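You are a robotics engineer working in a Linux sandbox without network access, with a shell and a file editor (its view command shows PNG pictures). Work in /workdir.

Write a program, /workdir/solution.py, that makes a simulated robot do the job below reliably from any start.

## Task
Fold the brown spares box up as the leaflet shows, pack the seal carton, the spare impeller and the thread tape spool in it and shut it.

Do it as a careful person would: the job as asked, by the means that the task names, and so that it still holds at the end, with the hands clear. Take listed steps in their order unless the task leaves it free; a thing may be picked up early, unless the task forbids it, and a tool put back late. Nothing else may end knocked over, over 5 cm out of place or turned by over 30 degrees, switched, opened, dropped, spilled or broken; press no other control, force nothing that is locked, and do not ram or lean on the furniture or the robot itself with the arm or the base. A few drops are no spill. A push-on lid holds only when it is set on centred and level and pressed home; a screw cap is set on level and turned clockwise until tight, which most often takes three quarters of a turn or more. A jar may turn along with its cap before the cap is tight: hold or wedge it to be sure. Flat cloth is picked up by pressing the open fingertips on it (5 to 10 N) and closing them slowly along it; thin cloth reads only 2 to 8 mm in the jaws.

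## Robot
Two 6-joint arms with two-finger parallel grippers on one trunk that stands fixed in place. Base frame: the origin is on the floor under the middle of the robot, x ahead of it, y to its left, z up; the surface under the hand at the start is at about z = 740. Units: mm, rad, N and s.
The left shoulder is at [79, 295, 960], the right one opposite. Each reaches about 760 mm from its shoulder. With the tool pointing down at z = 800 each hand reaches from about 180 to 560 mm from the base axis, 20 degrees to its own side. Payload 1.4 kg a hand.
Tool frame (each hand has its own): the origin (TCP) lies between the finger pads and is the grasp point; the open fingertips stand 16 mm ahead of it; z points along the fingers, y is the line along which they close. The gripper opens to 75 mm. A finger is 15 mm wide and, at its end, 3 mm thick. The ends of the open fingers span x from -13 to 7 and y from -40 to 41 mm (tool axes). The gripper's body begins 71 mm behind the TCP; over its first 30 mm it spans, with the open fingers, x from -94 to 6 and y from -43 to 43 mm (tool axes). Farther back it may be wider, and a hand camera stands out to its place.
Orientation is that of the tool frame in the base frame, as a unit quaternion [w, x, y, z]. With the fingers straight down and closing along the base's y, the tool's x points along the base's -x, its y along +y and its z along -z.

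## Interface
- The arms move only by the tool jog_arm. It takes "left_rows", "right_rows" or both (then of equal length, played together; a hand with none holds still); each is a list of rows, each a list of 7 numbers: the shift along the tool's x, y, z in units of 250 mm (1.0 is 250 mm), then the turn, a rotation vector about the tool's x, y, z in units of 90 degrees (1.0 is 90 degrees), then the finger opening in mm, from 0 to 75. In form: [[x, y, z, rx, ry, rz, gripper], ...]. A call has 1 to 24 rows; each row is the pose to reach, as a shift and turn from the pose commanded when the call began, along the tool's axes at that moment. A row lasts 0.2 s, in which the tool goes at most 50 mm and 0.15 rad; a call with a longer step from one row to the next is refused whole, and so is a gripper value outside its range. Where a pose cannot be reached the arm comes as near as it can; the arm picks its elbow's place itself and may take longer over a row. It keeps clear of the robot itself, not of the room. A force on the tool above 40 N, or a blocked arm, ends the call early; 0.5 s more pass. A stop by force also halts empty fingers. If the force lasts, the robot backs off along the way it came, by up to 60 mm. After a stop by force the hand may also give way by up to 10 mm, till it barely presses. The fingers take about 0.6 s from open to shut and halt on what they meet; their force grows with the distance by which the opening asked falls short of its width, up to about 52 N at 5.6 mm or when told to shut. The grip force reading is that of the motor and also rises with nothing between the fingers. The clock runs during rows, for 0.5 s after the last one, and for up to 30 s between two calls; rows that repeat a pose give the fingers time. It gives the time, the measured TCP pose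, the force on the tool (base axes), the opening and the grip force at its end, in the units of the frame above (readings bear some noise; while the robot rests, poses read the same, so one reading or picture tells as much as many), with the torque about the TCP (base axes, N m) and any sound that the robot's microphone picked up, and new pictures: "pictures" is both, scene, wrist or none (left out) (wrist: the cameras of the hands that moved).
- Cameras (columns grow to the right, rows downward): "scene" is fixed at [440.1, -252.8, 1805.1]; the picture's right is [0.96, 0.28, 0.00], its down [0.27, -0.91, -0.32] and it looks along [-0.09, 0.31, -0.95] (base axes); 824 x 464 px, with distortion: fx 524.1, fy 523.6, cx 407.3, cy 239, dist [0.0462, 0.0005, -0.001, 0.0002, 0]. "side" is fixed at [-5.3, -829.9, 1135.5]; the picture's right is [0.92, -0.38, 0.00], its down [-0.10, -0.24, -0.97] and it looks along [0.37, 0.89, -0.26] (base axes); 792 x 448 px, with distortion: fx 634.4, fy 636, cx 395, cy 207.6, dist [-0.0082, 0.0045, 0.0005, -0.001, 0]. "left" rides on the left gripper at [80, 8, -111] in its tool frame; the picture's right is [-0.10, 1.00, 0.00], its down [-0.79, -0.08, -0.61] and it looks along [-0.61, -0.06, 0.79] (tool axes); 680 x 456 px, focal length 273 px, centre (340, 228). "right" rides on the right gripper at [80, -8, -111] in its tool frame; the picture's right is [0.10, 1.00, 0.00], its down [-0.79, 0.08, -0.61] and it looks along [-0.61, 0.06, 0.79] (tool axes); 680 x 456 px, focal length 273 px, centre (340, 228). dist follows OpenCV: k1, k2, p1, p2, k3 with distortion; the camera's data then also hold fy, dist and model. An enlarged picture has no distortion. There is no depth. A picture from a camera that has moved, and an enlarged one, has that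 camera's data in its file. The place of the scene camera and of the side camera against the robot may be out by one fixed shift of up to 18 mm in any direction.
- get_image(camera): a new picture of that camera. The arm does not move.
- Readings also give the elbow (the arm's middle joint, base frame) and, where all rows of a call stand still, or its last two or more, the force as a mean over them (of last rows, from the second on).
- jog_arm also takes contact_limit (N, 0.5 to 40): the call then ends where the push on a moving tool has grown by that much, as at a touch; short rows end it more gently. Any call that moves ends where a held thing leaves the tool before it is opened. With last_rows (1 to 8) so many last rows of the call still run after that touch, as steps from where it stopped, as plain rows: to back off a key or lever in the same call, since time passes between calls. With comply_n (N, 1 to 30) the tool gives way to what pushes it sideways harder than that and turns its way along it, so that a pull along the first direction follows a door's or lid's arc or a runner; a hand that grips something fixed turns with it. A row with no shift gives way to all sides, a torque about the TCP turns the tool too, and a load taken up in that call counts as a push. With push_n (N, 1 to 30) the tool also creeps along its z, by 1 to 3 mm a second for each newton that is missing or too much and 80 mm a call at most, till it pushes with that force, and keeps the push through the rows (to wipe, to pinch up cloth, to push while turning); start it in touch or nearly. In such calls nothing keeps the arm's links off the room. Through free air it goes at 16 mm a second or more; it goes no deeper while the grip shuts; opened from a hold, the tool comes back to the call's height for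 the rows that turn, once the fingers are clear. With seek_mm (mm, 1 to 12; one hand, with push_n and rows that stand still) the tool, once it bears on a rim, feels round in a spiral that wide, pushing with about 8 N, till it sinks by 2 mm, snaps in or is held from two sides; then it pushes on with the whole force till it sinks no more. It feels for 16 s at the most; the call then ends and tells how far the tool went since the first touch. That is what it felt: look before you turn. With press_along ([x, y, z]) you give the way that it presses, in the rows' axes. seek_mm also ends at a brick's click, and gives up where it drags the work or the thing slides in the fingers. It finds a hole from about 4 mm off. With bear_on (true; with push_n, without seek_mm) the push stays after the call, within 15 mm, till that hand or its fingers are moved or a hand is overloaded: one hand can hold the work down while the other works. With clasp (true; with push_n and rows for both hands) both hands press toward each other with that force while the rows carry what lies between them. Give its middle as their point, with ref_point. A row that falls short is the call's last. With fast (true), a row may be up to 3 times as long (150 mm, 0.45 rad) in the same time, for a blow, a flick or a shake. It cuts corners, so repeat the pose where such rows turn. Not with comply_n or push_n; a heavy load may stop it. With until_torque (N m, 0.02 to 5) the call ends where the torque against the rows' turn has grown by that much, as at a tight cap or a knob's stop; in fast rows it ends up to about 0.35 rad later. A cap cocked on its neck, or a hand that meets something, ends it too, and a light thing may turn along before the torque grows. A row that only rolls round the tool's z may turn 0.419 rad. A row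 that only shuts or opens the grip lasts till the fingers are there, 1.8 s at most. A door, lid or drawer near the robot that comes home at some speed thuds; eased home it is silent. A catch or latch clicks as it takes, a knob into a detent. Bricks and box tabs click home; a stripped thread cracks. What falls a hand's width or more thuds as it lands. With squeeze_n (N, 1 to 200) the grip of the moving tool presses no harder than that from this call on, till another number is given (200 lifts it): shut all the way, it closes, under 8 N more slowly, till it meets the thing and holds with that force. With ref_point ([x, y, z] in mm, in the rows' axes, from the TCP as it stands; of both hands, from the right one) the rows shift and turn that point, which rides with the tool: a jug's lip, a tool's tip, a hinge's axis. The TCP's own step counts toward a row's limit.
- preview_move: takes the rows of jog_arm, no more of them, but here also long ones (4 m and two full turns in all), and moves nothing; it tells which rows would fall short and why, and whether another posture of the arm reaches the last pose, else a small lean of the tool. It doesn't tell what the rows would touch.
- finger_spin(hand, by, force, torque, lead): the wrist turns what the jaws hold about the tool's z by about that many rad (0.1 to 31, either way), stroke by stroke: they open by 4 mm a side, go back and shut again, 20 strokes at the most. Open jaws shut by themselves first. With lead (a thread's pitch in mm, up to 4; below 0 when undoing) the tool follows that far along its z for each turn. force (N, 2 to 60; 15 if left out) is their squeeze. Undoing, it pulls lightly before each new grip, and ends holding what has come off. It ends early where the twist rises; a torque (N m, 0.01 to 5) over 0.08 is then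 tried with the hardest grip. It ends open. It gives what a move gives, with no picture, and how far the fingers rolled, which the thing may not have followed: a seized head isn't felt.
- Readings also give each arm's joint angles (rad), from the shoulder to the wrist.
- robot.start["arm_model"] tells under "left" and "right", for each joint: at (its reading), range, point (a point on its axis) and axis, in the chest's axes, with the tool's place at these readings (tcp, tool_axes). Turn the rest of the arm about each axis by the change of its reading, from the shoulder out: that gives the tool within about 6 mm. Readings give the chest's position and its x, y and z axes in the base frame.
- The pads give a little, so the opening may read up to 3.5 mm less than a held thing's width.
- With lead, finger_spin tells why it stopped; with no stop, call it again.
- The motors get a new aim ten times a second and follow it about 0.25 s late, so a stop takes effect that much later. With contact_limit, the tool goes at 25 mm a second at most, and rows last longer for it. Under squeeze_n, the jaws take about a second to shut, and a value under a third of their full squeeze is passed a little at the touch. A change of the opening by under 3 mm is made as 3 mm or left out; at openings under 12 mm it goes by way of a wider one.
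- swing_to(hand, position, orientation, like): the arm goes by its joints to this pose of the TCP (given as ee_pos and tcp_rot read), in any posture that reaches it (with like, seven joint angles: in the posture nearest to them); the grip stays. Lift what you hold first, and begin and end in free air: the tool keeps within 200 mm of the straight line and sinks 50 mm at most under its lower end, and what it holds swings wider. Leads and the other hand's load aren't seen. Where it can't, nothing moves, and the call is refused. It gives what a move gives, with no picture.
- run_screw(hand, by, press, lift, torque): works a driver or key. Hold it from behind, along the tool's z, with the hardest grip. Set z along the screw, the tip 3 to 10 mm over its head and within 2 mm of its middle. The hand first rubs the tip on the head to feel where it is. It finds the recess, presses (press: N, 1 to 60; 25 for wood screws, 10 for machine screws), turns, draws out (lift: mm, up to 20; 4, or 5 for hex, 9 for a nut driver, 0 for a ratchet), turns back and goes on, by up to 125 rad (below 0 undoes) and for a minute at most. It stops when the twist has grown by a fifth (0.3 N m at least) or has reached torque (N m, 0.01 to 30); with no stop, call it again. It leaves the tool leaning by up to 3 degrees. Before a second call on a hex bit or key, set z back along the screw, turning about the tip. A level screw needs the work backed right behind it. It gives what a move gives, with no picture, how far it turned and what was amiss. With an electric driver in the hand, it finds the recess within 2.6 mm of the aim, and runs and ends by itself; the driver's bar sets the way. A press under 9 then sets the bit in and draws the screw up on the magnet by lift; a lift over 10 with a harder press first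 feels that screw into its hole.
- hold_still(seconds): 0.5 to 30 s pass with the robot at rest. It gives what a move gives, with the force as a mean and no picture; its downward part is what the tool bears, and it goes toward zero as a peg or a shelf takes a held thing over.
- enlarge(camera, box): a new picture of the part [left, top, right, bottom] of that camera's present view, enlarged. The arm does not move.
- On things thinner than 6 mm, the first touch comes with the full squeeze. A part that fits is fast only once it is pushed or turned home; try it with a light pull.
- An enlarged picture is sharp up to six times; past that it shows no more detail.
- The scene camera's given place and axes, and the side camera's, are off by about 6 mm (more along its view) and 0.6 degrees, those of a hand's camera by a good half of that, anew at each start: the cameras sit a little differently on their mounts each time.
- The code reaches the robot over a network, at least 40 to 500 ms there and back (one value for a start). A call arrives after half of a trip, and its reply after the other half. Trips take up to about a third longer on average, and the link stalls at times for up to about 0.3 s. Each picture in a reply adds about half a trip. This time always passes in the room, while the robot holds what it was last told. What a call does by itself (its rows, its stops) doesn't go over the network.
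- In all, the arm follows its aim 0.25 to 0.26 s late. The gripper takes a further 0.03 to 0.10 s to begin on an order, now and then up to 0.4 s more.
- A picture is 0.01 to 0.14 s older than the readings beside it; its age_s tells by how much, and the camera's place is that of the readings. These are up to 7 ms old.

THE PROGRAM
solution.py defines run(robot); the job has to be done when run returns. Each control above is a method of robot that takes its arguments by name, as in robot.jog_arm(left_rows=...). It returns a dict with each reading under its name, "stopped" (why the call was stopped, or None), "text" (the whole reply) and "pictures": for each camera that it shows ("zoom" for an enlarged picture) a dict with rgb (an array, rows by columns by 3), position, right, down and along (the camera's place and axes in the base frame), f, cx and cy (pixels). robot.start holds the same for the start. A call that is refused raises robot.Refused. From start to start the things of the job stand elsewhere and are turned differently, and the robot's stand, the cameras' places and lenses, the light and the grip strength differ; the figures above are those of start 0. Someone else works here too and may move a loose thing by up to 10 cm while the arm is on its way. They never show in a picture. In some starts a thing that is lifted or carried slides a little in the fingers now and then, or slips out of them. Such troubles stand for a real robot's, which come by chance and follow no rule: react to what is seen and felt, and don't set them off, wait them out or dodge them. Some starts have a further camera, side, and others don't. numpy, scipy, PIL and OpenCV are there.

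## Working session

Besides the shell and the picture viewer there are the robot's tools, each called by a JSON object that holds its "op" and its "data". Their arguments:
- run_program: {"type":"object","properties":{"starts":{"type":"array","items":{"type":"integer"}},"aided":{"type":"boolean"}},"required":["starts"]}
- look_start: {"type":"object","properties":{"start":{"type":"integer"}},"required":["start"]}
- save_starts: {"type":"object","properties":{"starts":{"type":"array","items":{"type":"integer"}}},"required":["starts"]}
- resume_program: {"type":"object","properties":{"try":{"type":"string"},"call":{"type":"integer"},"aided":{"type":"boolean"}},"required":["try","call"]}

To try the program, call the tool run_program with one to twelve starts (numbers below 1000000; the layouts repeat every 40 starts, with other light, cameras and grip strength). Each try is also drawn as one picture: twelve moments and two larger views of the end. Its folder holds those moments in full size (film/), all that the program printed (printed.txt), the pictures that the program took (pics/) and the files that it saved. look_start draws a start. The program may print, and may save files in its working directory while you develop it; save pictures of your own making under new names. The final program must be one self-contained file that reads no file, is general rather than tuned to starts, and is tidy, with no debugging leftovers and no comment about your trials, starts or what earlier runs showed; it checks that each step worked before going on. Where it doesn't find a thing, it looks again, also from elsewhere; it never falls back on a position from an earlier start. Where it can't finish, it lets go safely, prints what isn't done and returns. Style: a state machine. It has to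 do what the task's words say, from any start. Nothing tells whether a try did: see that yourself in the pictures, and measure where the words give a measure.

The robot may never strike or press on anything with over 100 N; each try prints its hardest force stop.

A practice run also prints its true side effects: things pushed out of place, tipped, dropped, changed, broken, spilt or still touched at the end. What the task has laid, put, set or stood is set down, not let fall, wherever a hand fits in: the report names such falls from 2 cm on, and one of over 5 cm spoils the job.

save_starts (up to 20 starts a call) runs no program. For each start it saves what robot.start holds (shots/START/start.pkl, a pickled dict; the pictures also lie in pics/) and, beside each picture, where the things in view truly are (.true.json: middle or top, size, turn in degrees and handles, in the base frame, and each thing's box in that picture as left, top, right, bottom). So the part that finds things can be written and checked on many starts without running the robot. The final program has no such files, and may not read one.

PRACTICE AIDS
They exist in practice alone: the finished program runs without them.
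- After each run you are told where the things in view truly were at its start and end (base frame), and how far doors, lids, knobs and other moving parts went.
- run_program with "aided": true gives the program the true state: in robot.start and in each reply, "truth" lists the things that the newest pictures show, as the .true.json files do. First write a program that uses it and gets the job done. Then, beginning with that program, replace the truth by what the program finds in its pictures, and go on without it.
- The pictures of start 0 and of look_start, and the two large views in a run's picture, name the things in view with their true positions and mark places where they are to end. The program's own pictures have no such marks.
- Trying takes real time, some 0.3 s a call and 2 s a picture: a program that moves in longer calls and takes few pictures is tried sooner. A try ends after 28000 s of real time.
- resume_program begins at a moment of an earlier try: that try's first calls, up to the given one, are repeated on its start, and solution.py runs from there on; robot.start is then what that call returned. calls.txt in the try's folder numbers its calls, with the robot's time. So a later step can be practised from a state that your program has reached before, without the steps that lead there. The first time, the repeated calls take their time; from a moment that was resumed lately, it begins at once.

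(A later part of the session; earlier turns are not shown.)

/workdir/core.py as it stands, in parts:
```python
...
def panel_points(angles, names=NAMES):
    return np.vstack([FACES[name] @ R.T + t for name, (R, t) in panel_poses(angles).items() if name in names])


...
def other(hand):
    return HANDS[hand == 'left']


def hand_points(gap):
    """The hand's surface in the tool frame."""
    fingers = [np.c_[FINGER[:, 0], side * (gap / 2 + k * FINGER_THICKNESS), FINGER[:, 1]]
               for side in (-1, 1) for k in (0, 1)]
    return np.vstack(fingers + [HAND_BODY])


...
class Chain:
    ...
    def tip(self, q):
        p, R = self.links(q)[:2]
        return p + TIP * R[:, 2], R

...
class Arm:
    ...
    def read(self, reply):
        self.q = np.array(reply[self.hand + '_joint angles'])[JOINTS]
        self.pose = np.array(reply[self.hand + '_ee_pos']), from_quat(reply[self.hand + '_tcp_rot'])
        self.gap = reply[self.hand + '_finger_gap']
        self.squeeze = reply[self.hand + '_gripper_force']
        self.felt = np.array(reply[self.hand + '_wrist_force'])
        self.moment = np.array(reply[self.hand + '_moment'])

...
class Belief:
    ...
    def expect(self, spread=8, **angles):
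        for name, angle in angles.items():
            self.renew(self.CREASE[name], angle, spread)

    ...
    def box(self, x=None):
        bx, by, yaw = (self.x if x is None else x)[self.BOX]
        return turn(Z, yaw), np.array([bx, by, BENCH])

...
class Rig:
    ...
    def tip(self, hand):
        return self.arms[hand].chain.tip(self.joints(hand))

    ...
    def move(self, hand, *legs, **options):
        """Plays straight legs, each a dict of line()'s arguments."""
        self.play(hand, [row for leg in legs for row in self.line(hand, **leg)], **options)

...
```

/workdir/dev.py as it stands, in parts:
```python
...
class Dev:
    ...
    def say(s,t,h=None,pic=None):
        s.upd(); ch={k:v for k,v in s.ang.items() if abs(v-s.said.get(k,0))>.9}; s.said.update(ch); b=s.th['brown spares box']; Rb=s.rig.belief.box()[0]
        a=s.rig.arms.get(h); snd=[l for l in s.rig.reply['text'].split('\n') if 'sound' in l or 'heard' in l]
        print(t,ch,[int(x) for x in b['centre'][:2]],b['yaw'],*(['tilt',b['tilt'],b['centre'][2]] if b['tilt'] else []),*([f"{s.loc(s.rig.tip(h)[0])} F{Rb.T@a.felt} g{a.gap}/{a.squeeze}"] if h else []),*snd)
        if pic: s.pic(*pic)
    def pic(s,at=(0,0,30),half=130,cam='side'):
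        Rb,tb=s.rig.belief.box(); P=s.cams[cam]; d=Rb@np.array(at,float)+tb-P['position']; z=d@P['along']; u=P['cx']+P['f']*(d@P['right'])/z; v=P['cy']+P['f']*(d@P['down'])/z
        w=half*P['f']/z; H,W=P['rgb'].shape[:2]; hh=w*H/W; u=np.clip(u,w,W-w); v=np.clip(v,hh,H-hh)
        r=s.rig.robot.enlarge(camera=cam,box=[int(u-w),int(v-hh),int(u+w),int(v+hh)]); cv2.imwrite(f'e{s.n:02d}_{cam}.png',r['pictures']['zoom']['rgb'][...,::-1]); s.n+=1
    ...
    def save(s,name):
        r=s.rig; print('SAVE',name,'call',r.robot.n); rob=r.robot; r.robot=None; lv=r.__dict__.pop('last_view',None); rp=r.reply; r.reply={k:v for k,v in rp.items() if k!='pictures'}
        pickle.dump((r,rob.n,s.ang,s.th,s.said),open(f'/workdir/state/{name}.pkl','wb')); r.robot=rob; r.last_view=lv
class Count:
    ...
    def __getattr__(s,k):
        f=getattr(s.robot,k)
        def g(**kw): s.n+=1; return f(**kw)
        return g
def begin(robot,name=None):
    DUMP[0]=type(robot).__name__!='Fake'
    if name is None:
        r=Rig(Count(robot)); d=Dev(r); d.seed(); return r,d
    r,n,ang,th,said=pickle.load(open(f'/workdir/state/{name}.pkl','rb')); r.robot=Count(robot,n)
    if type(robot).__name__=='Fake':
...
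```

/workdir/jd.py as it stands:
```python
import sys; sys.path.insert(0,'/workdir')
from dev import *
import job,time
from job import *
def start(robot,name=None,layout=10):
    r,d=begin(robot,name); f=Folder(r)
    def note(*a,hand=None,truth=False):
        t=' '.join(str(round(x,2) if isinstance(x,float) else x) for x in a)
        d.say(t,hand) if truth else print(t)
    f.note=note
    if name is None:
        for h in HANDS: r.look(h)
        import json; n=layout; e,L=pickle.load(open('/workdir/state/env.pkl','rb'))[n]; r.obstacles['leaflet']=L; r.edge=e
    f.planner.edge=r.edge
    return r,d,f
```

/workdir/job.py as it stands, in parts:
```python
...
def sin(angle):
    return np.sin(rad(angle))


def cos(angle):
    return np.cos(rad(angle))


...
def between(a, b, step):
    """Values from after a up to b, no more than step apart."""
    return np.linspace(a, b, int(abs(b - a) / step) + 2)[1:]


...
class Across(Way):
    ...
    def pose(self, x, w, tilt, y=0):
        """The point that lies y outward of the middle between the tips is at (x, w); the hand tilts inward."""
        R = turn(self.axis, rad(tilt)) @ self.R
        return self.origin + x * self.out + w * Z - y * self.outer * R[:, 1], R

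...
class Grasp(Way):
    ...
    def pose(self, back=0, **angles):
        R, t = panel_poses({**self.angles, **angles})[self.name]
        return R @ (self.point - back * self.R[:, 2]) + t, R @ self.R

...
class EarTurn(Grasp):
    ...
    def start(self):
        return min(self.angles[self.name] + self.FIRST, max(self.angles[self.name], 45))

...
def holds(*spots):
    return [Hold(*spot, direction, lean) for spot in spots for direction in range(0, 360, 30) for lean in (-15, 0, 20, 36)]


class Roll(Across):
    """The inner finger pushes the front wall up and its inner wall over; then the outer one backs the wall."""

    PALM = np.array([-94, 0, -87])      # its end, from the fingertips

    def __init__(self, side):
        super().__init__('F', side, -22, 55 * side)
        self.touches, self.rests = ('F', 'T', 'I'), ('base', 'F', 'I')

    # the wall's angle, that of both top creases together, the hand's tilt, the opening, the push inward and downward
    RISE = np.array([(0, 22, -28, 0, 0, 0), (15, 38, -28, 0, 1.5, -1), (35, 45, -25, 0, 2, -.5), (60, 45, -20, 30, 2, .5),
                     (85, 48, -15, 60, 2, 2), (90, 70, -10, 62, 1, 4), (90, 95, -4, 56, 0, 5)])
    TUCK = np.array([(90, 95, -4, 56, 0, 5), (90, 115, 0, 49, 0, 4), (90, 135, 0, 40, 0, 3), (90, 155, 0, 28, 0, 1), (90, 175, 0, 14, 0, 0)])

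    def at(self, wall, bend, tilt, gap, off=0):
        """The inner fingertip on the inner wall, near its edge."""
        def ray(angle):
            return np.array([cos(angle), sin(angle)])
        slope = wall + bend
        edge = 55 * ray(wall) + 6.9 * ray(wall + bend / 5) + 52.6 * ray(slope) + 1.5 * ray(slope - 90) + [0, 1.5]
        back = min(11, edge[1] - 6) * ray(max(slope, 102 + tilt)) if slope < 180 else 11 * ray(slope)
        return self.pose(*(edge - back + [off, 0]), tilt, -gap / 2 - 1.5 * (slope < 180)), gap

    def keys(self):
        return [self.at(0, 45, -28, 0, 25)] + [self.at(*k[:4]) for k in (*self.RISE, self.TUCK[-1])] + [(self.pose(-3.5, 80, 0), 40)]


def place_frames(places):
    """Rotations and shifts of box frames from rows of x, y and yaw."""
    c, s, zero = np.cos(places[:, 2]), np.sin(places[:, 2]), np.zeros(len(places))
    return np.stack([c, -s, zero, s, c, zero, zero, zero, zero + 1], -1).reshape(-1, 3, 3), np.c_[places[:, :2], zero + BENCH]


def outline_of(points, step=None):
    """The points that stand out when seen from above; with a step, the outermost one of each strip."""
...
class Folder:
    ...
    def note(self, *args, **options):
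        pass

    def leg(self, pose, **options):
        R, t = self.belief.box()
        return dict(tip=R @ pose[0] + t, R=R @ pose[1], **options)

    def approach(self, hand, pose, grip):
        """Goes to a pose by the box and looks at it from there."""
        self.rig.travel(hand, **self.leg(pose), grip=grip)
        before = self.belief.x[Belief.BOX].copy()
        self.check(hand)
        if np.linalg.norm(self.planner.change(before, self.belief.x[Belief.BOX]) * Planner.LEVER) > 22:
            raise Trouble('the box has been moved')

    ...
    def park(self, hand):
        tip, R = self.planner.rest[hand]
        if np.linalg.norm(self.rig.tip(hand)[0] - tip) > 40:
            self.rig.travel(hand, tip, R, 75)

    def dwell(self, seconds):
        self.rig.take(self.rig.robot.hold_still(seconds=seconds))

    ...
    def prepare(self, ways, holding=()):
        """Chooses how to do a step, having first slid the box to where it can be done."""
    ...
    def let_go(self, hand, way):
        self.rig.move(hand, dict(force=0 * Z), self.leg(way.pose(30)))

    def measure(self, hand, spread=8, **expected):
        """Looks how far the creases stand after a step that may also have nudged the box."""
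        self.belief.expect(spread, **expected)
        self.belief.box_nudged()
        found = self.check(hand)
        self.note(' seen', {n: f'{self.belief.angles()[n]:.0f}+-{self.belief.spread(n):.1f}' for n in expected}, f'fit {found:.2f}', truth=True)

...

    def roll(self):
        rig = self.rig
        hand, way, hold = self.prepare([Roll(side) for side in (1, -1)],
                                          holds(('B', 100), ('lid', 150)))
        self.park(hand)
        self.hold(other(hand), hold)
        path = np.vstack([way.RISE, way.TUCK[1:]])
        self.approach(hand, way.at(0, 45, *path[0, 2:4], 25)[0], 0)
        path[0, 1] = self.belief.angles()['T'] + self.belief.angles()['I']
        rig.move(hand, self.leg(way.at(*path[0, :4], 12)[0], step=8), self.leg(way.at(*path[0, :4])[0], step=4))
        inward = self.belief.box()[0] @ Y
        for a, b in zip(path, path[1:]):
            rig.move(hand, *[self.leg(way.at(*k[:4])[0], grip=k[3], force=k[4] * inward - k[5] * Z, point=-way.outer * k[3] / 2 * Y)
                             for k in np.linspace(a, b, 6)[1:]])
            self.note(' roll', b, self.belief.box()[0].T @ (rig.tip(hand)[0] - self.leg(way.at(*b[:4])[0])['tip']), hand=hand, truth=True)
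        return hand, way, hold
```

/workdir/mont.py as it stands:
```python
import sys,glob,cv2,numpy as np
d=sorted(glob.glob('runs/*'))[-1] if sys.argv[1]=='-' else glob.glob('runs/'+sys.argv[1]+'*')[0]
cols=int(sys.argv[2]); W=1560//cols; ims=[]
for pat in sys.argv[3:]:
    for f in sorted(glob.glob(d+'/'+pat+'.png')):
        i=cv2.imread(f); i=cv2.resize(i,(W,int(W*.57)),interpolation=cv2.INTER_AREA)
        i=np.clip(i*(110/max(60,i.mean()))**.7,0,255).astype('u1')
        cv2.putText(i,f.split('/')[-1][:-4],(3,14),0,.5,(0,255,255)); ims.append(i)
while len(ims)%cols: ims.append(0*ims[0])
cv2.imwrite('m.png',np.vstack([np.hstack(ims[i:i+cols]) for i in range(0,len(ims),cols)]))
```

```bash
cd /workdir
python3 - <<'E'
import re
s=open('job.py').read()
a=s.index('class Roll(Across):'); b=s.index('def place_frames')
s=s[:a]+'''class Roll(Across):
    """The front wall: it is pushed up, its top crease is broken, and its inner wall is rolled over."""

    # the wall's angle, that of both top creases together, the hand's tilt, the opening, the push inward and downward
    RISE = np.array([(0, 22, -28, 0, 0, 0), (15, 38, -28, 0, 1.5, -1), (35, 45, -25, 0, 2, -.5), (60, 42, -20, 0, 2, .5),
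                     (85, 40, -15, 0, 2, 1.5)])
    TUCK = np.array([(25, 68, -20, 0, 0, 0), (45, 85, -20, 30, 2, 1), (65, 92, -18, 55, 2, 2), (85, 98, -12, 56, 2, 3), (90, 115, -4, 50, 1, 4),
                     (90, 135, 0, 40, 0, 3), (90, 155, 0, 28, 0, 1), (90, 175, 0, 14, 0, 0)])
    LOW, TOP = 14, 100

    def __init__(self, side, lean):
        super().__init__('F', side, lean, 20 * side)
        self.touches, self.rests = ('F', 'T', 'I'), ('base', 'F', 'I')

    def at(self, wall, bend, tilt, gap, off=0):
        """The inner fingertip on the inner wall, near its edge."""
        def ray(angle):
            return np.array([cos(angle), sin(angle)])
        slope = wall + bend
        edge = 55 * ray(wall) + 6.9 * ray(wall + np.interp(bend, [45, 68, 110], [10, 55, 88])) + 52.6 * ray(slope) + 1.5 * ray(slope - 90) + [0, 1.5]
        back = min(11, edge[1] - 6) * ray(max(slope, 102 + tilt)) if slope < 180 else 11 * ray(slope)
        return self.pose(*(edge - back + [off, 0]), tilt, -gap / 2 - 1.5 * (slope < 180)), gap

    def deep(self, wall, top, back=0):
        """The jaws hold the inner wall and the wall's top as one; their tips lie at the top crease."""
        slope = wall + top
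        return self.pose(55.5 * cos(wall) + back * cos(slope), 1.5 + 55.5 * sin(wall) + back * sin(slope), slope - 90)

    def keys(self):
        return ([self.at(0, 45, -28, 0, 25)] + [self.at(*k[:4]) for k in (*self.RISE[::2], *self.TUCK[1::2])] + [(self.pose(-3.5, 80, 0), 40)]
                + [(self.deep(52, 22, 80), 40), (self.deep(self.LOW, self.TOP), 3)])


'''+s[b:]
a=s.index('    def roll(self):')
s=s[:a]+'''    def push_along(self, hand, way, path):
        rig = self.rig
        rig.move(hand, self.leg(way.at(*path[0, :4], 12)[0], step=8), self.leg(way.at(*path[0, :4])[0], step=4))
        inward = self.belief.box()[0] @ Y
        for a, b in zip(path, path[1:]):
            rig.move(hand, *[self.leg(way.at(*k[:4])[0], grip=k[3], force=k[4] * inward - k[5] * Z, point=-way.outer * k[3] / 2 * Y)
                             for k in np.linspace(a, b, 6)[1:]])
            self.note(' roll', b, self.belief.box()[0].T @ (rig.tip(hand)[0] - self.leg(way.at(*b[:4])[0])['tip']), hand=hand, truth=True)

    def raise_wall(self, hand, way):
        rig, path = self.rig, way.RISE.copy()
        self.approach(hand, way.at(0, 45, *path[0, 2:4], 25)[0], 0)
        path[0, 1] = self.belief.angles()['T'] + self.belief.angles()['I']
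        self.push_along(hand, way, path)
        self.dwell(6)
        rig.move(hand, self.leg(way.at(65, 30, -15, 0)[0], force=0 * Z, step=8), self.leg(way.at(50, 22, -15, 0, 15)[0], step=8),
                 self.leg(way.deep(52, 22, 80)), dict(grip=75, rows=2))
        self.belief.expect(1.5, T=2)
        self.measure(hand, F=50, I=22)

    def break_top(self, hand, way):
        rig, angles = self.rig, self.belief.angles()
        wall, top = angles['F'], angles['T'] + .88 * angles['I']
        self.approach(hand, way.deep(wall, top, 80), 40)
        rig.move(hand, self.leg(way.deep(wall, top), step=10), dict(grip=0, rows=6))
        self.note(' deep', self.belief.box()[0].T @ (rig.tip(hand)[0] - self.leg(way.deep(wall, top))['tip']), hand=hand, truth=True)
        for a, b in ((0, .33), (.33, .66), (.66, 1)):
            legs = []
            for s in between(a, b, .05):
                w, t = wall + s * (way.LOW - wall), top + s * (way.TOP - top)
                legs.append(self.leg(way.deep(w, t), force=min(2 + 10 * s, 6) * self.belief.box()[0] @ (sin(w) * way.out - cos(w) * Z)))
            rig.move(hand, *legs)
            self.note(' top', w, t, self.belief.box()[0].T @ (rig.tip(hand)[0] - legs[-1]['tip']), hand=hand, truth=True)
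        self.dwell(10)
        self.note(' top', hand=hand, truth=True)
        rig.move(hand, self.leg(way.deep(25, 60), force=0 * Z, step=3), dict(grip=36, rows=4), self.leg(way.deep(25, 62, 80)), dict(grip=75, rows=2))
        self.measure(hand, F=28, T=55, I=12)

    def tuck(self, hand, way):
        path, angles = way.TUCK.copy(), self.belief.angles()
        path[0, :2] = angles['F'], angles['T'] + angles['I']
        self.approach(hand, way.at(*path[0, :4], 30)[0], 0)
        self.push_along(hand, way, path)

    def roll(self):
        hand, way, hold = self.prepare([Roll(side, lean) for side in (1, -1) for lean in (0, 10)], holds(('B', 100), ('lid', 150)))
        self.park(hand)
        self.hold(other(hand), hold)
        return hand, way, hold
'''
open('job.py','w').write(s)
E
cat > solution.py <<'E'
import sys; sys.path.insert(0,'/workdir')
from jd import *
def run(robot):
    r,d,f=start(robot,'ears'); B=r.belief; a=B.angles(); B.expect(1,T=0,I=a['T']+a['I'])
    H,way,hold=f.roll(); r.plan=H,way,hold
    f.raise_wall(H,way); d.pic((0,-70,40),130); d.save('risen')
    f.break_top(H,way); d.pic((0,-70,40),130); d.save('broken')
    f.tuck(H,way); d.pic((0,-50,40),110); d.save('roll1')
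    r.move(H,dict(grip=9,rows=4)); d.say('9',H); f.dwell(3); d.say('9',H)
    r.move(H,dict(grip=60,rows=4)); d.say('open',H); d.pic((0,-50,40),110)
E
cat dry.py; python3 dry.py 10 v | tail -30
```

```text
import sys,pickle,json,runpy,os,io,contextlib
from dev import *
class Fake:
    Refused=RuntimeError
    def __init__(s,n):
        s.start=pickle.load(open(f'/workdir/shots/{n}/start.pkl','rb')); s.start['truth']=json.load(open(f'/workdir/shots/{n}/pics/000_scene.true.json'))['things']; s.start['stopped']=None
        s.k={h:Chain(s.start,h) for h in HANDS}; s.q={h:s.k[h].q0.copy() for h in s.k}; s.cmd={h:s.k[h].links(s.q[h])[:2] for h in s.k}; s.g={h:75 for h in s.k}; s.n=0
    def rep(s):
        r=dict(s.start); r['pictures']=dict(r['pictures'],zoom=r['pictures']['scene']); s.n+=1
        for h in s.k:
            p,R=s.k[h].links(s.q[h])[:2]; r[h+'_ee_pos']=p; r[h+'_tcp_rot']=np.roll(Rotation.from_matrix(R).as_quat(),1); r[h+'_joint angles']=np.insert(s.q[h],2,0); r[h+'_finger_gap']=s.g[h]
        return r
    def jog_arm(s,**k):
        for h in s.k:
            p0,R0=s.cmd[h]; prev=np.zeros(7)
            for r in k.get(h+'_rows',[]):
                r=np.array(r)
                assert np.linalg.norm(r[:3]-prev[:3])*250<50 and np.linalg.norm(log_rot(exp_rot(r[3:6]*np.pi/2)@exp_rot(prev[3:6]*np.pi/2).T))<.15, ('step',h,r-prev)
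                prev=r; s.cmd[h]=p,R=(p0+R0@r[:3]*250,R0@exp_rot(r[3:6]*np.pi/2)); q=s.k[h].solve(p+16*R[:,2],R,0); assert q is not None,('reach',h,p,s.q[h]); s.q[h]=q; s.g[h]=max(r[6],2)
        return s.rep()
    def __getattr__(s,n): return lambda **k: s.rep()
if __name__=='__main__':
    os.makedirs('/tmp/dry',exist_ok=True); os.chdir('/tmp/dry'); Rig.look=lambda s,h,**k: 1; Dev.fit=Dev.say=Dev.save=Dev.pic=lambda *a,**k:None
    f=io.StringIO(); F=Fake(int(sys.argv[1]))
    try:
        with contextlib.redirect_stdout(f): runpy.run_path('/workdir/solution.py')['run'](F)
    finally: print('calls',F.n,[l[:700] for l in f.getvalue().split('\n') if len(sys.argv)>2 or 'TROUBLE' in l or l.startswith('no')])
calls 2 ['']Traceback (most recent call last):
  File "/workdir/dry.py", line 26, in <module>
    with contextlib.redirect_stdout(f): runpy.run_path('/workdir/solution.py')['run'](F)
                                        ~~~~~~~~~~~~~~~~~~~~~~~~~~~~~~~~~~~~~~~~~~~~~^^^
  File "/workdir/solution.py", line 5, in run
    H,way,hold=f.roll(); r.plan=H,way,hold
               ~~~~~~^^
  File "/workdir/job.py", line 647, in roll
    hand, way, hold = self.prepare([Roll(side, lean) for side in (1, -1) for lean in (0, 10)], holds(('B', 100), ('lid', 150)))
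                      ~~~~~~~~~~~~^^^^^^^^^^^^^^^^^^^^^^^^^^^^^^^^^^^^^^^^^^^^^^^^^^^^^^^^^^^^^^^^^^^^^^^^^^^^^^^^^^^^^^^^^^^^^
  File "/workdir/job.py", line 444, in prepare
    route = next((route for route in routes if route is not None), None)
  File "/workdir/job.py", line 444, in <genexpr>
    route = next((route for route in routes if route is not None), None)
                                     ^^^^^^
  File "/workdir/job.py", line 443, in <genexpr>
    routes = (planner.station(ways, holding, wanted) for wanted in (.22, .14, .09))
              ~~~~~~~~~~~~~~~^^^^^^^^^^^^^^^^^^^^^^^
  File "/workdir/job.py", line 352, in station
    held = not holding or np.array([way.holds for way in ways]) @ self.reaches(other(hand), holding, self.grid[cells[left]], wanted)
                          ~~~~~~~~~~~~~~~~~~~~~~~~~~~~~~~~~~~~~~^~~~~~~~~~~~~~~~~~~~~~~~~~~~~~~~~~~~~~~~~~~~~~~~~~~~~~~~~~~~~~~~~~~~
ValueError: matmul: Input operand 1 has a mismatch in its core dimension 0, with gufunc signature (n?,k),(k,m?)->(n?,m?) (size 51 is different from 0)
```

```bash
cd /workdir && cat > t9.py <<'E'
from jd import *
r,*_=pickle.load(open('state/ears.pkl','rb')); B=r.belief; ang=B.angles(); print({k:round(v) for k,v in ang.items()})
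for lean in (0,10,20):
  for al in (0,10,20):
    w=Roll(1,lean); w.origin=w.origin+(al-20)*w.axis
    P=panel_points(ang,[n for n in NAMES if n not in w.touches]); T=cKDTree(P[P[:,2]>12])
    print(lean,al,np.array([T.query((hand_points(g)-TIP*Z)@R.T+t)[0].min() for (t,R),g in w.keys()]))
E
python3 t9.py
```

```text
{'R': 87, 'L': 87, 'RB': 86, 'RF': 88, 'LB': 88, 'LF': 88, 'F': -1, 'T': 11, 'I': 3, 'B': 0, 'lid': 0, 'flap': -1, 'RW': 0, 'LW': 0}
0 0 [124.9 111.1  71.4  57.1  41.8  22.4   6.6   3.7  44.2  91.4   8.2]
0 10 [123.5 109.6  68.8  53.1  37.2  18.2  12.3   4.9  39.9  87.8   7. ]
0 20 [122.9 109.   67.1  49.   33.5  13.    4.7   3.9  36.4  84.5  10.8]
10 0 [124.4 110.6  71.1  57.3  41.8  25.3  11.4   4.8  44.3  91.4  16.7]
10 10 [123.  109.1  68.5  53.2  37.2  18.2  11.    8.5  39.9  87.7  16.2]
10 20 [122.4 108.5  66.8  49.1  33.4  12.9   4.1   3.3  36.4  84.5  12.5]
20 0 [124.  109.8  70.9  57.5  41.9  25.7  16.4  11.7  44.4  91.4  12.5]
20 10 [122.6 108.6  68.2  53.4  37.3  18.2   7.6   3.9  40.   87.7   9.5]
20 20 [122.  108.   66.5  49.3  33.5  12.7   4.4   3.4  36.5  84.4   7.5]
```

```bash
cd /workdir && python3 - <<'E'
s=open('job.py').read()
s=s.replace("super().__init__('F', side, lean, 20 * side)\n        self.touches, self.rests = ('F', 'T', 'I')","super().__init__('F', side, lean)\n        self.touches, self.rests = ('F', 'T', 'I', 'LF', 'RF')")
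open('job.py','w').write(s)
E
python3 dry.py 10 v | tail -30 | cut -c1-900
```

```text
calls 36 ["plan right ('F', 1, 10, 0) ('lid', 150, 180, 0)", '']
```

{"op": "resume_program", "data": {"try": "050_start10", "call": 300, "aided": true}}

```text
start 10: the program ran to its end; ended at 815 s after 89 calls; force stops 0; side effects: sp box inner is still touched; sp box back is still touched; picture: runs/054_start10/film.png
truly, at the start (base frame, mm): brown spares box middle [392.0, -16.0, 741.0], turned 45.0 degrees; seal carton middle [253.0, -260.0, 752.0], turned 23.0 degrees; brown spares box inside top [391.0, -15.0, 743.0], turned 45.0 degrees; spare impeller middle [469.0, -253.0, 751.0], turned -74.0 degrees; thread tape spool middle [620.0, -203.0, 749.0], turned -129.0 degrees; brown spares box left back ear middle [246.0, -31.0, 741.0], turned to 0.0 degrees (shut 90.0, open 0.0); brown spares box back wall middle [326.0, 50.0, 741.0], turned to -0.0 degrees (shut 90.0, open 0.0); brown spares box left front ear middle [377.0, -162.0, 741.0], turned to -0.0 degrees (shut 90.0, open 0.0); brown spares box left lid wing middle [188.0, 43.0, 741.0], turned to 0.0 degrees (shut 90.0, open 0.0); brown spares box lid middle [263.0, 113.0, 741.0], turned to -0.0 degrees (shut 90.0, open 0.0); brown spares box left side middle [311.0, -97.0, 741.0], turned to -0.0 degrees (shut 90.0, open 0.0); brown spares box lid flap middle [203.0, 173.0, 741.0], turned to 0.0 degrees (shut 90.0, open 0.0); brown spares box right back ear middle [407.0, 130.0, 741.0], turned to 0.0 degrees (shut 90.0, open 0.0); brown spares box right lid wing middle [333.0, 188.0, 741.0], turned to 0.0 degrees (shut 90.0, open 0.0); brown spares box front wall middle [459.0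, -83.0, 741.0], turned to -0.0 degrees (shut 90.0, open 0.0); brown spares box wall top middle [481.0, -105.0, 741.0], turned to -0.0 degrees (shut 90.0, open 0.0)
truly, at the end (base frame, mm): brown spares box middle [388.0, 41.0, 741.0], turned 7.0 degrees; seal carton middle [253.0, -260.0, 752.0], turned 23.0 degrees; brown spares box inside top [388.0, 43.0, 743.0], turned 7.0 degrees; spare impeller middle [469.0, -253.0, 751.0], turned -74.0 degrees; thread tape spool middle [620.0, -203.0, 749.0], turned -129.0 degrees; brown spares box front wall middle [397.0, -25.0, 769.0], turned to 89.4 degrees (shut 90.0, open 0.0); brown spares box inner wall middle [395.0, -16.0, 772.0], turned to 102.3 degrees (shut 90.0, open 0.0); brown spares box wall top middle [396.0, -22.0, 798.0], turned to 71.4 degrees (shut 90.0, open 0.0); brown spares box lid middle [366.0, 223.0, 741.0], turned to 0.0 degrees (shut 90.0, open 0.0); brown spares box back wall middle [377.0, 135.0, 741.0], turned to -0.0 degrees (shut 90.0, open 0.0); brown spares box right front ear middle [453.0, -15.0, 769.0], turned to 89.6 degrees (shut 90.0, open 0.0); brown spares box left front ear middle [339.0, -29.0, 770.0], turned to 89.6 degrees (shut 90.0, open 0.0); brown spares box left back ear middle [323.0, 98.0, 770.0], turned to 87.1 degrees (shut 90.0, open 0.0); brown spares box right back ear middle [437.0, 113.0, 769.0], turned to 87.1 degrees (shut 90.0, open 0.0); brown spares box right side middle [474.0, 52.0, 769.0], turned to 89.7 degrees (shut 90.0, open 0.0); brown spares box left lid wing middle [264.0, 214.0, 742.0], turned to 0.1 degrees (shut 90.0, open 0.0)
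truly, parts that move: brown spares box left back ear turns from 90 (shut) to 0 (open) degrees: 0 at the start, 0 to 87.2 on the way, 87.1 at the end; brown spares box back wall turns from 90 (shut) to 0 (open) degrees: -0 at the start, -0.6 to 3.1 on the way, -0 at the end; brown spares box left front ear turns from 90 (shut) to 0 (open) degrees: -0 at the start, -0 to 90 on the way, 89.6 at the end; brown spares box left lid wing turns from 90 (shut) to 0 (open) degrees: 0 at the start, 0 to 0.1 on the way, 0.1 at the end; brown spares box lid turns from 90 (shut) to 0 (open) degrees: -0 at the start, -0 to 0.4 on the way, 0 at the end; brown spares box left side turns from 90 (shut) to 0 (open) degrees: -0 at the start, -0 to 90 on the way, 89 at the end; brown spares box lid flap turns from 90 (shut) to 0 (open) degrees: 0 at the start, 0 to 0.1 on the way, 0.1 at the end; brown spares box right back ear turns from 90 (shut) to 0 (open) degrees: 0 at the start, 0 to 87.2 on the way, 87.1 at the end
.1, 'T': 10.8, 'I': 38.4} [387, 38] 6.0 tilt 1 743.0 [ -1.9 -90.7  98.5] F[-3.2 -2.3  1.1] g0.0/30.7
 roll [ 85.   40.  -15.    0.    2.    1.5] [-3.2  3.  -1.1] {'B': -0.0, 'LF': 89.2, 'F': 86.4, 'T': 8.3, 'RF': 89.2, 'I': 33.3} [387, 38] 6.0 [ -3.2 -46.5  97.7] F[-2.5 -1.5  1.3] g0.0/30.4
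 seen {'F': '47+-1.1', 'I': '21+-2.2'} fit 1.00 {'LF': 88.2, 'F': 48.3, 'T': 1.4, 'I': 20.4} [387, 38] 6.0
SAVE risen call 331
 deep [-0.6  0.7 -1.4] {'T': 14.1, 'RF': 88.0, 'I': 7.2} [387, 38] 6.0 [  -0.6 -103.3   42. ] F[-0.8 -1.4  3.8] g2.4/51.6
 top 36.43 46.75 [-0.3 -0.4 -0.1] {'F': 38.6, 'T': 38.0} [387, 38] 6.0 [  -0.3 -111.5   35.4] F[0.7 1.3 4.7] g2.4/51.9
 top 25.38 72.98 [-1.5  0.6 -0.2] {'F': 26.8, 'T': 61.9, 'I': 9.9} [387, 38] 6.0 [  -1.5 -116.    26.1] F[1.2 0.9 6.5] g2.4/51.8
 top 14.0 100.0 [-2.   3.6  6.3] {'F': 22.8, 'T': 77.9, 'I': 13.5} [387, 38] 6.0 [  -2.  -116.8   22.3] F[0.  0.  8.9] g2.6/51.9
 top {'F': 20.8, 'T': 83.3, 'I': 9.8} [387, 38] 6.0 [  -1.6 -116.8   20.8] F[ 0.5 -0.7  6.6] g2.4/51.8
 seen {'F': '31+-1.2', 'T': '52+-5.3', 'I': '11+-4.6'} fit 1.00 {'F': 31.7, 'T': 47.5, 'I': 15.2} [386, 38] 6.0
SAVE broken call 353
 roll [ 45  85 -20  30   2   1] [-0.7  4.9  1.1] {'F': 56.4, 'T': 56.1, 'I': 22.0} [386, 38] 6.0 [ -0.7 -87.7  76.1] F[ 0.1 -1.7  0. ] g30.2/0.1
 roll [ 65  92 -18  55   2   2] [-2.1  4.4 -1.3] {'F': 70.3, 'T': 65.5, 'I': 25.5} [386, 38] 6.0 [ -2.1 -70.1  64.3] F[-2.4 -1.6  0.7] g55.0/0.1
 roll [ 85  98 -12  56   2   3] [-3.   3.9 -2.4] {'LF': 89.2, 'L': 86.6, 'F': 86.1, 'T': 72.2, 'RF': 89.2, 'I': 28.1} [386, 38] 6.0 [ -3.  -46.6  50.4] F[-2.2 -1.4  0.7] g55.0/0.0
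 roll [ 90 115  -4  50   1   4] [-3.   0.5 -3. ] {'L': 88.4, 'F': 87.1, 'T': 84.1, 'R': 88.4, 'I': 35.7} [386, 38] 6.0 [ -3.  -45.7  36.8] F[-2.1 -1.9  2.8] g48.8/0.0
 roll [ 90 135   0  40   0   3] [-3.2 -1.2  0.5] {'L': 89.8, 'F': 89.0, 'T': 95.0, 'R': 89.8, 'I': 38.7} [386, 38] 6.0 [ -3.2 -50.3  29.9] F[-0.7 -0.7  3.6] g37.8/0.1
 roll [ 90 155   0  28   0   1] [-2.3 -0.4  3.9] {'F': 90.4, 'T': 97.8, 'I': 53.3} [386, 38] 6.0 [ -2.3 -55.1  24.6] F[-0.   1.   4.4] g26.4/1.6
 roll [ 90 175   0  14   0   0] [0.4 3.3 8. ] {'F': 89.0, 'T': 83.4, 'I': 82.6} [387, 40] 7.0 [  0.4 -58.2  24.4] F[2.  0.8 4.2] g16.4/26.2
SAVE roll1 call 379
9 {'T': 72.0, 'I': 101.1} [388, 41] 7.0 [  0.4 -57.9  25.4] F[-0.4 -1.   2.6] g12.2/29.8
9 {'I': 102.4} [388, 41] 7.0 [  0.4 -57.9  25.4] F[-0.5  0.4  1.8] g11.8/27.5
open {} [388, 41] 7.0 [  4.  -61.2  22.8] F[ 0.1 -0.   0.3] g59.6/0.0
```

```bash
cd /workdir && python3 mont.py 54 2 'e0*' && head -8 runs/054_start10/printed.txt | cut -c1-200
```

```text
Traceback (most recent call last):
  File "/workdir/mont.py", line 2, in <module>
    d=sorted(glob.glob('runs/*'))[-1] if sys.argv[1]=='-' else glob.glob('runs/'+sys.argv[1]+'*')[0]
                                                               ~~~~~~~~~~~~~~~~~~~~~~~~~~~~~~~~~~^^^
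IndexError: list index out of range
```

View /workdir/m.png

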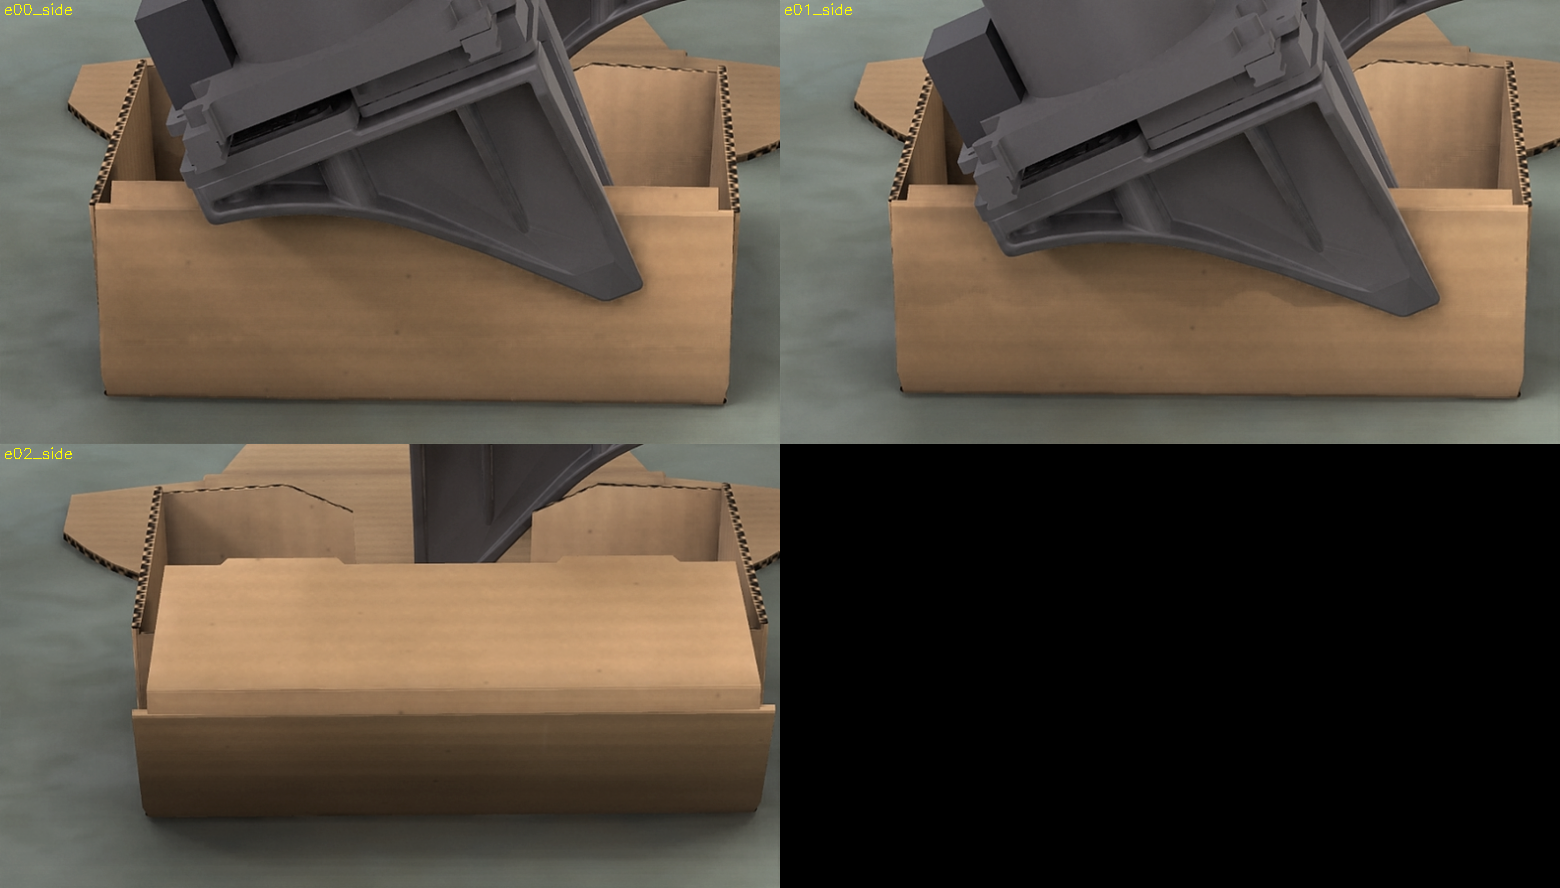

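```bash
cd /workdir && python3 mont.py 054 2 'e0*' && head -8 runs/054_start10/printed.txt | cut -c1-200
```

```text
plan right ('F', 1, 10, 0) ('lid', 150, 180, 0)
 roll [ 15.   38.  -28.    0.    1.5  -1. ] [-1.9 -3.4 -2.8] {'lid': 0.0, 'F': 9.6, 'T': 10.9, 'I': 32.9} [387, 38] 6.0 [  -1.9 -160.4   46.7] F[-1.3 -3.7  0.6] g0.0/30.2
 roll [ 35.   45.  -25.    0.    2.   -0.5] [-2.9 -6.1 -1.2] {'B': 3.1, 'F': 20.1, 'T': 14.5, 'I': 44.0} [387, 38] 6.0 tilt 3 745.0 [  -2.9 -132.6   77.8] F[-0.5 -3.7  0.9] g0.0/29.6
 roll [ 60.   42.  -20.    0.    2.    0.5] [-1.9 -0.1  1.4] {'B': 1.2, 'F': 56.1, 'T': 10.8, 'I': 38.4} [387, 38] 6.0 tilt 1 743.0 [ -1.9 -90.7  98.5] F[-3.2 -2.3  1.1] g0.0/30.7
 roll [ 85.   40.  -15.    0.    2.    1.5] [-3.2  3.  -1.1] {'B': -0.0, 'LF': 89.2, 'F': 86.4, 'T': 8.3, 'RF': 89.2, 'I': 33.3} [387, 38] 6.0 [ -3.2 -46.5  97.7] F[-2.5 -1.5  1.3] g0.0/30.4
 seen {'F': '47+-1.1', 'I': '21+-2.2'} fit 1.00 {'LF': 88.2, 'F': 48.3, 'T': 1.4, 'I': 20.4} [387, 38] 6.0
SAVE risen call 331
 deep [-0.6  0.7 -1.4] {'T': 14.1, 'RF': 88.0, 'I': 7.2} [387, 38] 6.0 [  -0.6 -103.3   42. ] F[-0.8 -1.4  3.8] g2.4/51.6
```

View /workdir/m.png

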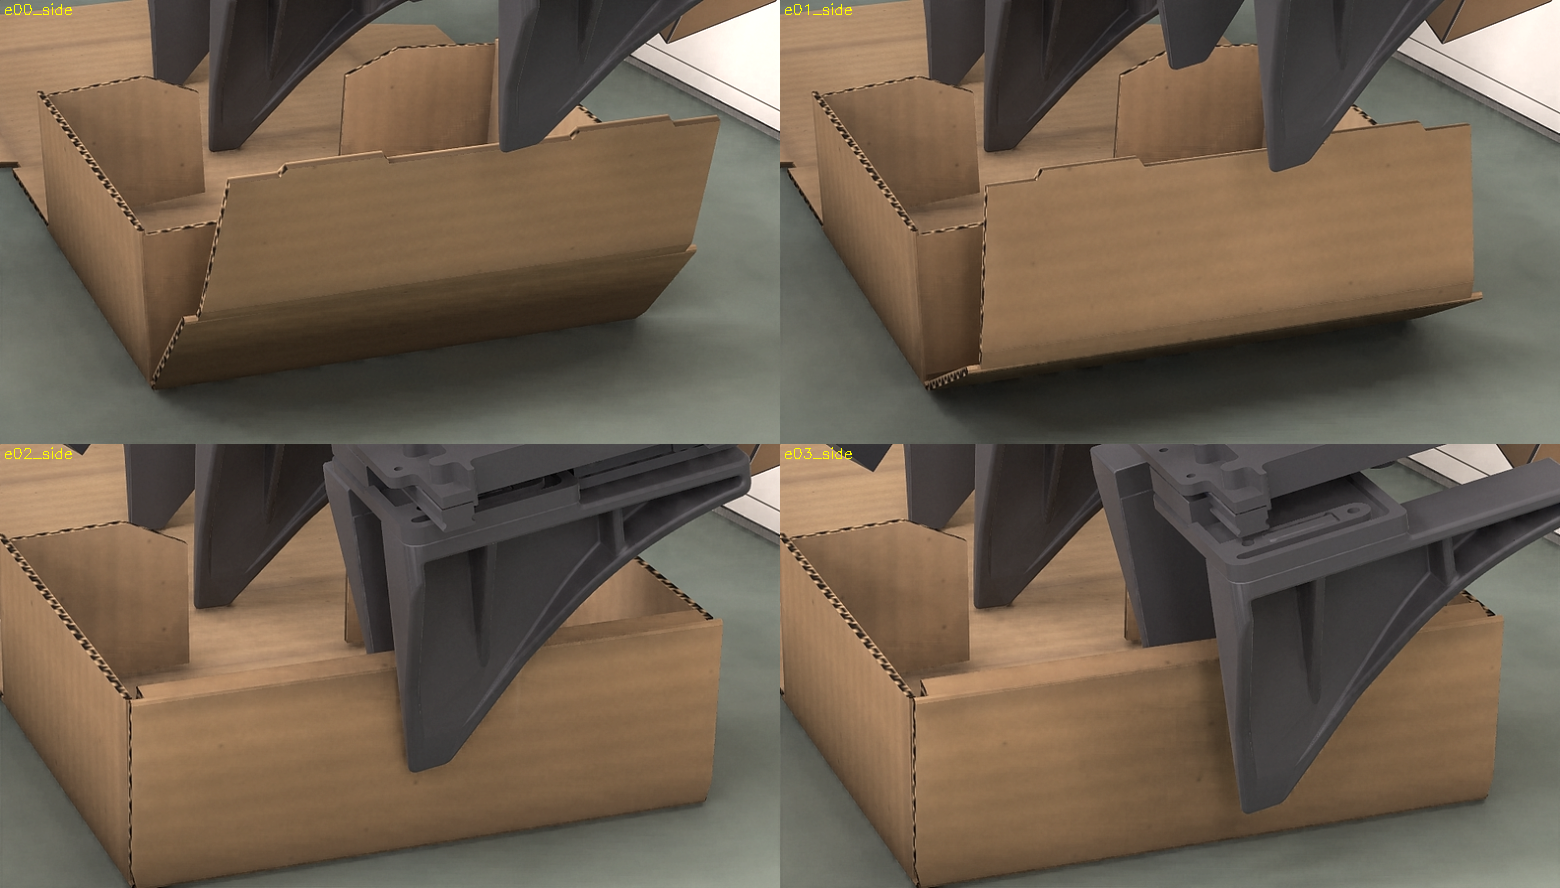

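```bash
cd /workdir && ls runs/054_start10; tail -22 runs/054_start10/calls.txt | cut -c1-220; grep -ril "click\|thud" runs/*/calls.txt runs/*/printed.txt | head; python3 -c "
import pickle,sys
from jd import *
r,*_=pickle.load(open('state/roll1.pkl','rb')); print(r.reply.keys()); print(r.reply['text'])"
```

```text
calls.txt
e00_side.png
e01_side.png
e02_side.png
e03_side.png
film
film.png
look000.pkl
look001.pkl
look002.pkl
look003.pkl
look004.pkl
look005.pkl
pics
printed.txt
solution.py
368 800.2 s get_image
369 801.9 s jog_arm
370 801.9 s get_image
371 802.0 s get_image
372 804.0 s jog_arm
373 804.8 s jog_arm
374 804.9 s get_image
375 805.0 s get_image
376 806.8 s jog_arm
377 806.8 s get_image
378 806.9 s get_image
379 807.0 s enlarge
380 809.1 s jog_arm
381 809.2 s get_image
382 809.3 s get_image
383 812.9 s hold_still
384 813.0 s get_image
385 813.1 s get_image
386 814.7 s jog_arm
387 814.7 s get_image
388 814.9 s get_image
389 815.0 s enlarge
dict_keys(['stopped', 'text', 'time', 'left_ee_pos', 'left_tcp_rot', 'left_wrist_force', 'left_moment', 'left_finger_gap', 'left_gripper_force', 'left_joint angles', 'left_elbow', 'right_ee_pos', 'right_tcp_rot', 'right_wrist_force', 'right_moment', 'right_finger_gap', 'right_gripper_force', 'right_joint angles', 'right_elbow', "right joints allow a turn about the tool's z of", 'chest position', 'chest axes', 'truth'])
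time: 806.8
left_ee_pos: [367.3, 185.1, 759.0]
left_tcp_rot: [-0.006, -0.075, 0.997, -0.014]
left_wrist_force: [0.5, 0.7, 1.6]
left_moment: [-0.02, 0.02, 0.03]
left_finger_gap: 70.0
left_gripper_force: 0.1
left_joint angles: [0.284, 0.658, 0.0, 1.895, 0.59, 1.539, 0.436]
left_elbow: [234.2, 249.0, 1169.0]
right_ee_pos: [390.9, -15.0, 783.7]
right_tcp_rot: [0.091, -0.027, 0.995, 0.025]
right_wrist_force: [1.9, 1.0, 4.2]
right_moment: [0.41, 0.24, -0.07]
right_finger_gap: 16.4
right_gripper_force: 26.2
right_joint angles: [0.679, 0.787, 0.0, 1.513, 0.665, 1.642, 0.62]
right_elbow: [221.0, -170.0, 1146.2]
right joints allow a turn about the tool's z of: [1.396, -2.793]
chest position: [-0.1, 0.1, 960.1]
chest axes: [[1.0, 0.0, 0.0001], [0.0, 1.0, 0.0], [-0.0001, 0.0, 1.0]]
```

```bash
cd /workdir && python3 - <<'E'
s=open('dev.py').read()
s=s.replace("""        def g(**kw): s.n+=1; return f(**kw)
""","""        def g(**kw):
            s.n+=1; r=f(**kw)
            odd=[l for l in r.get('text','').split('\\n') if l and not l.startswith(('left_','right_','chest','time','left joints','right joints'))] if k not in('get_image','enlarge') and type(s.robot).__name__!='Fake' else []
            if odd: print('  #',s.n,' | '.join(odd)[:260])
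            return r
""")
s=s.replace("""g{a.gap}/{a.squeeze}"] if h else []),*snd)""","""g{a.gap}/{a.squeeze}"] if h else []),*([f'hold {s.rig.arms[other(h)].felt[2]}'] if h and s.rig.arms[other(h)].force.any() else []))""")
open('dev.py','w').write(s)
s=open('job.py').read()
s=s.replace("""(90, 135, 0, 40, 0, 3), (90, 155, 0, 28, 0, 1), (90, 175, 0, 14, 0, 0)])""","""(90, 135, 0, 40, 0, 4)])""")
s=s.replace("""        self.push_along(hand, way, path)

    def roll""","""        self.push_along(hand, way, path)
        self.rig.move(hand, self.leg(way.pose(2.5, 7, 0, 18), grip=36, step=3), dict(force=0 * Z, rows=2))
        self.note(' down', hand=hand, truth=True)
        self.rig.move(hand, self.leg(way.pose(2.5, 7, 0, 6), grip=12, rows=10))
        self.note(' shut', hand=hand, truth=True)

    def roll""")
s=s.replace("+ [(self.pose(-3.5, 80, 0), 40)]","+ [(self.pose(-3.5, w, 0), 40) for w in (7, 80)]")
open('job.py','w').write(s)
E
cat > solution.py <<'E'
import sys; sys.path.insert(0,'/workdir')
from jd import *
def run(robot):
    r,d,f=start(robot,'broken'); B=r.belief; H,_,hold=r.plan; way=Roll(1,10)
    d.say('begin',H)
    f.tuck(H,way); d.pic((0,-50,40),110)
    for g in (8,4):
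        r.move(H,dict(grip=g,rows=4)); d.say(f'{g}',H)
    r.move(H,dict(grip=40,rows=4),f.leg(way.pose(-3.5,80,0)),dict(grip=75,rows=2)); d.say('open',H); d.pic((0,-50,40),110)
    f.let_go(other(H),hold); f.measure(H,4,F=90,T=88,I=92); d.save('rolled')
E
python3 dry.py 10 v | tail -30 | cut -c1-900
```

```text
calls 15 ['']
```

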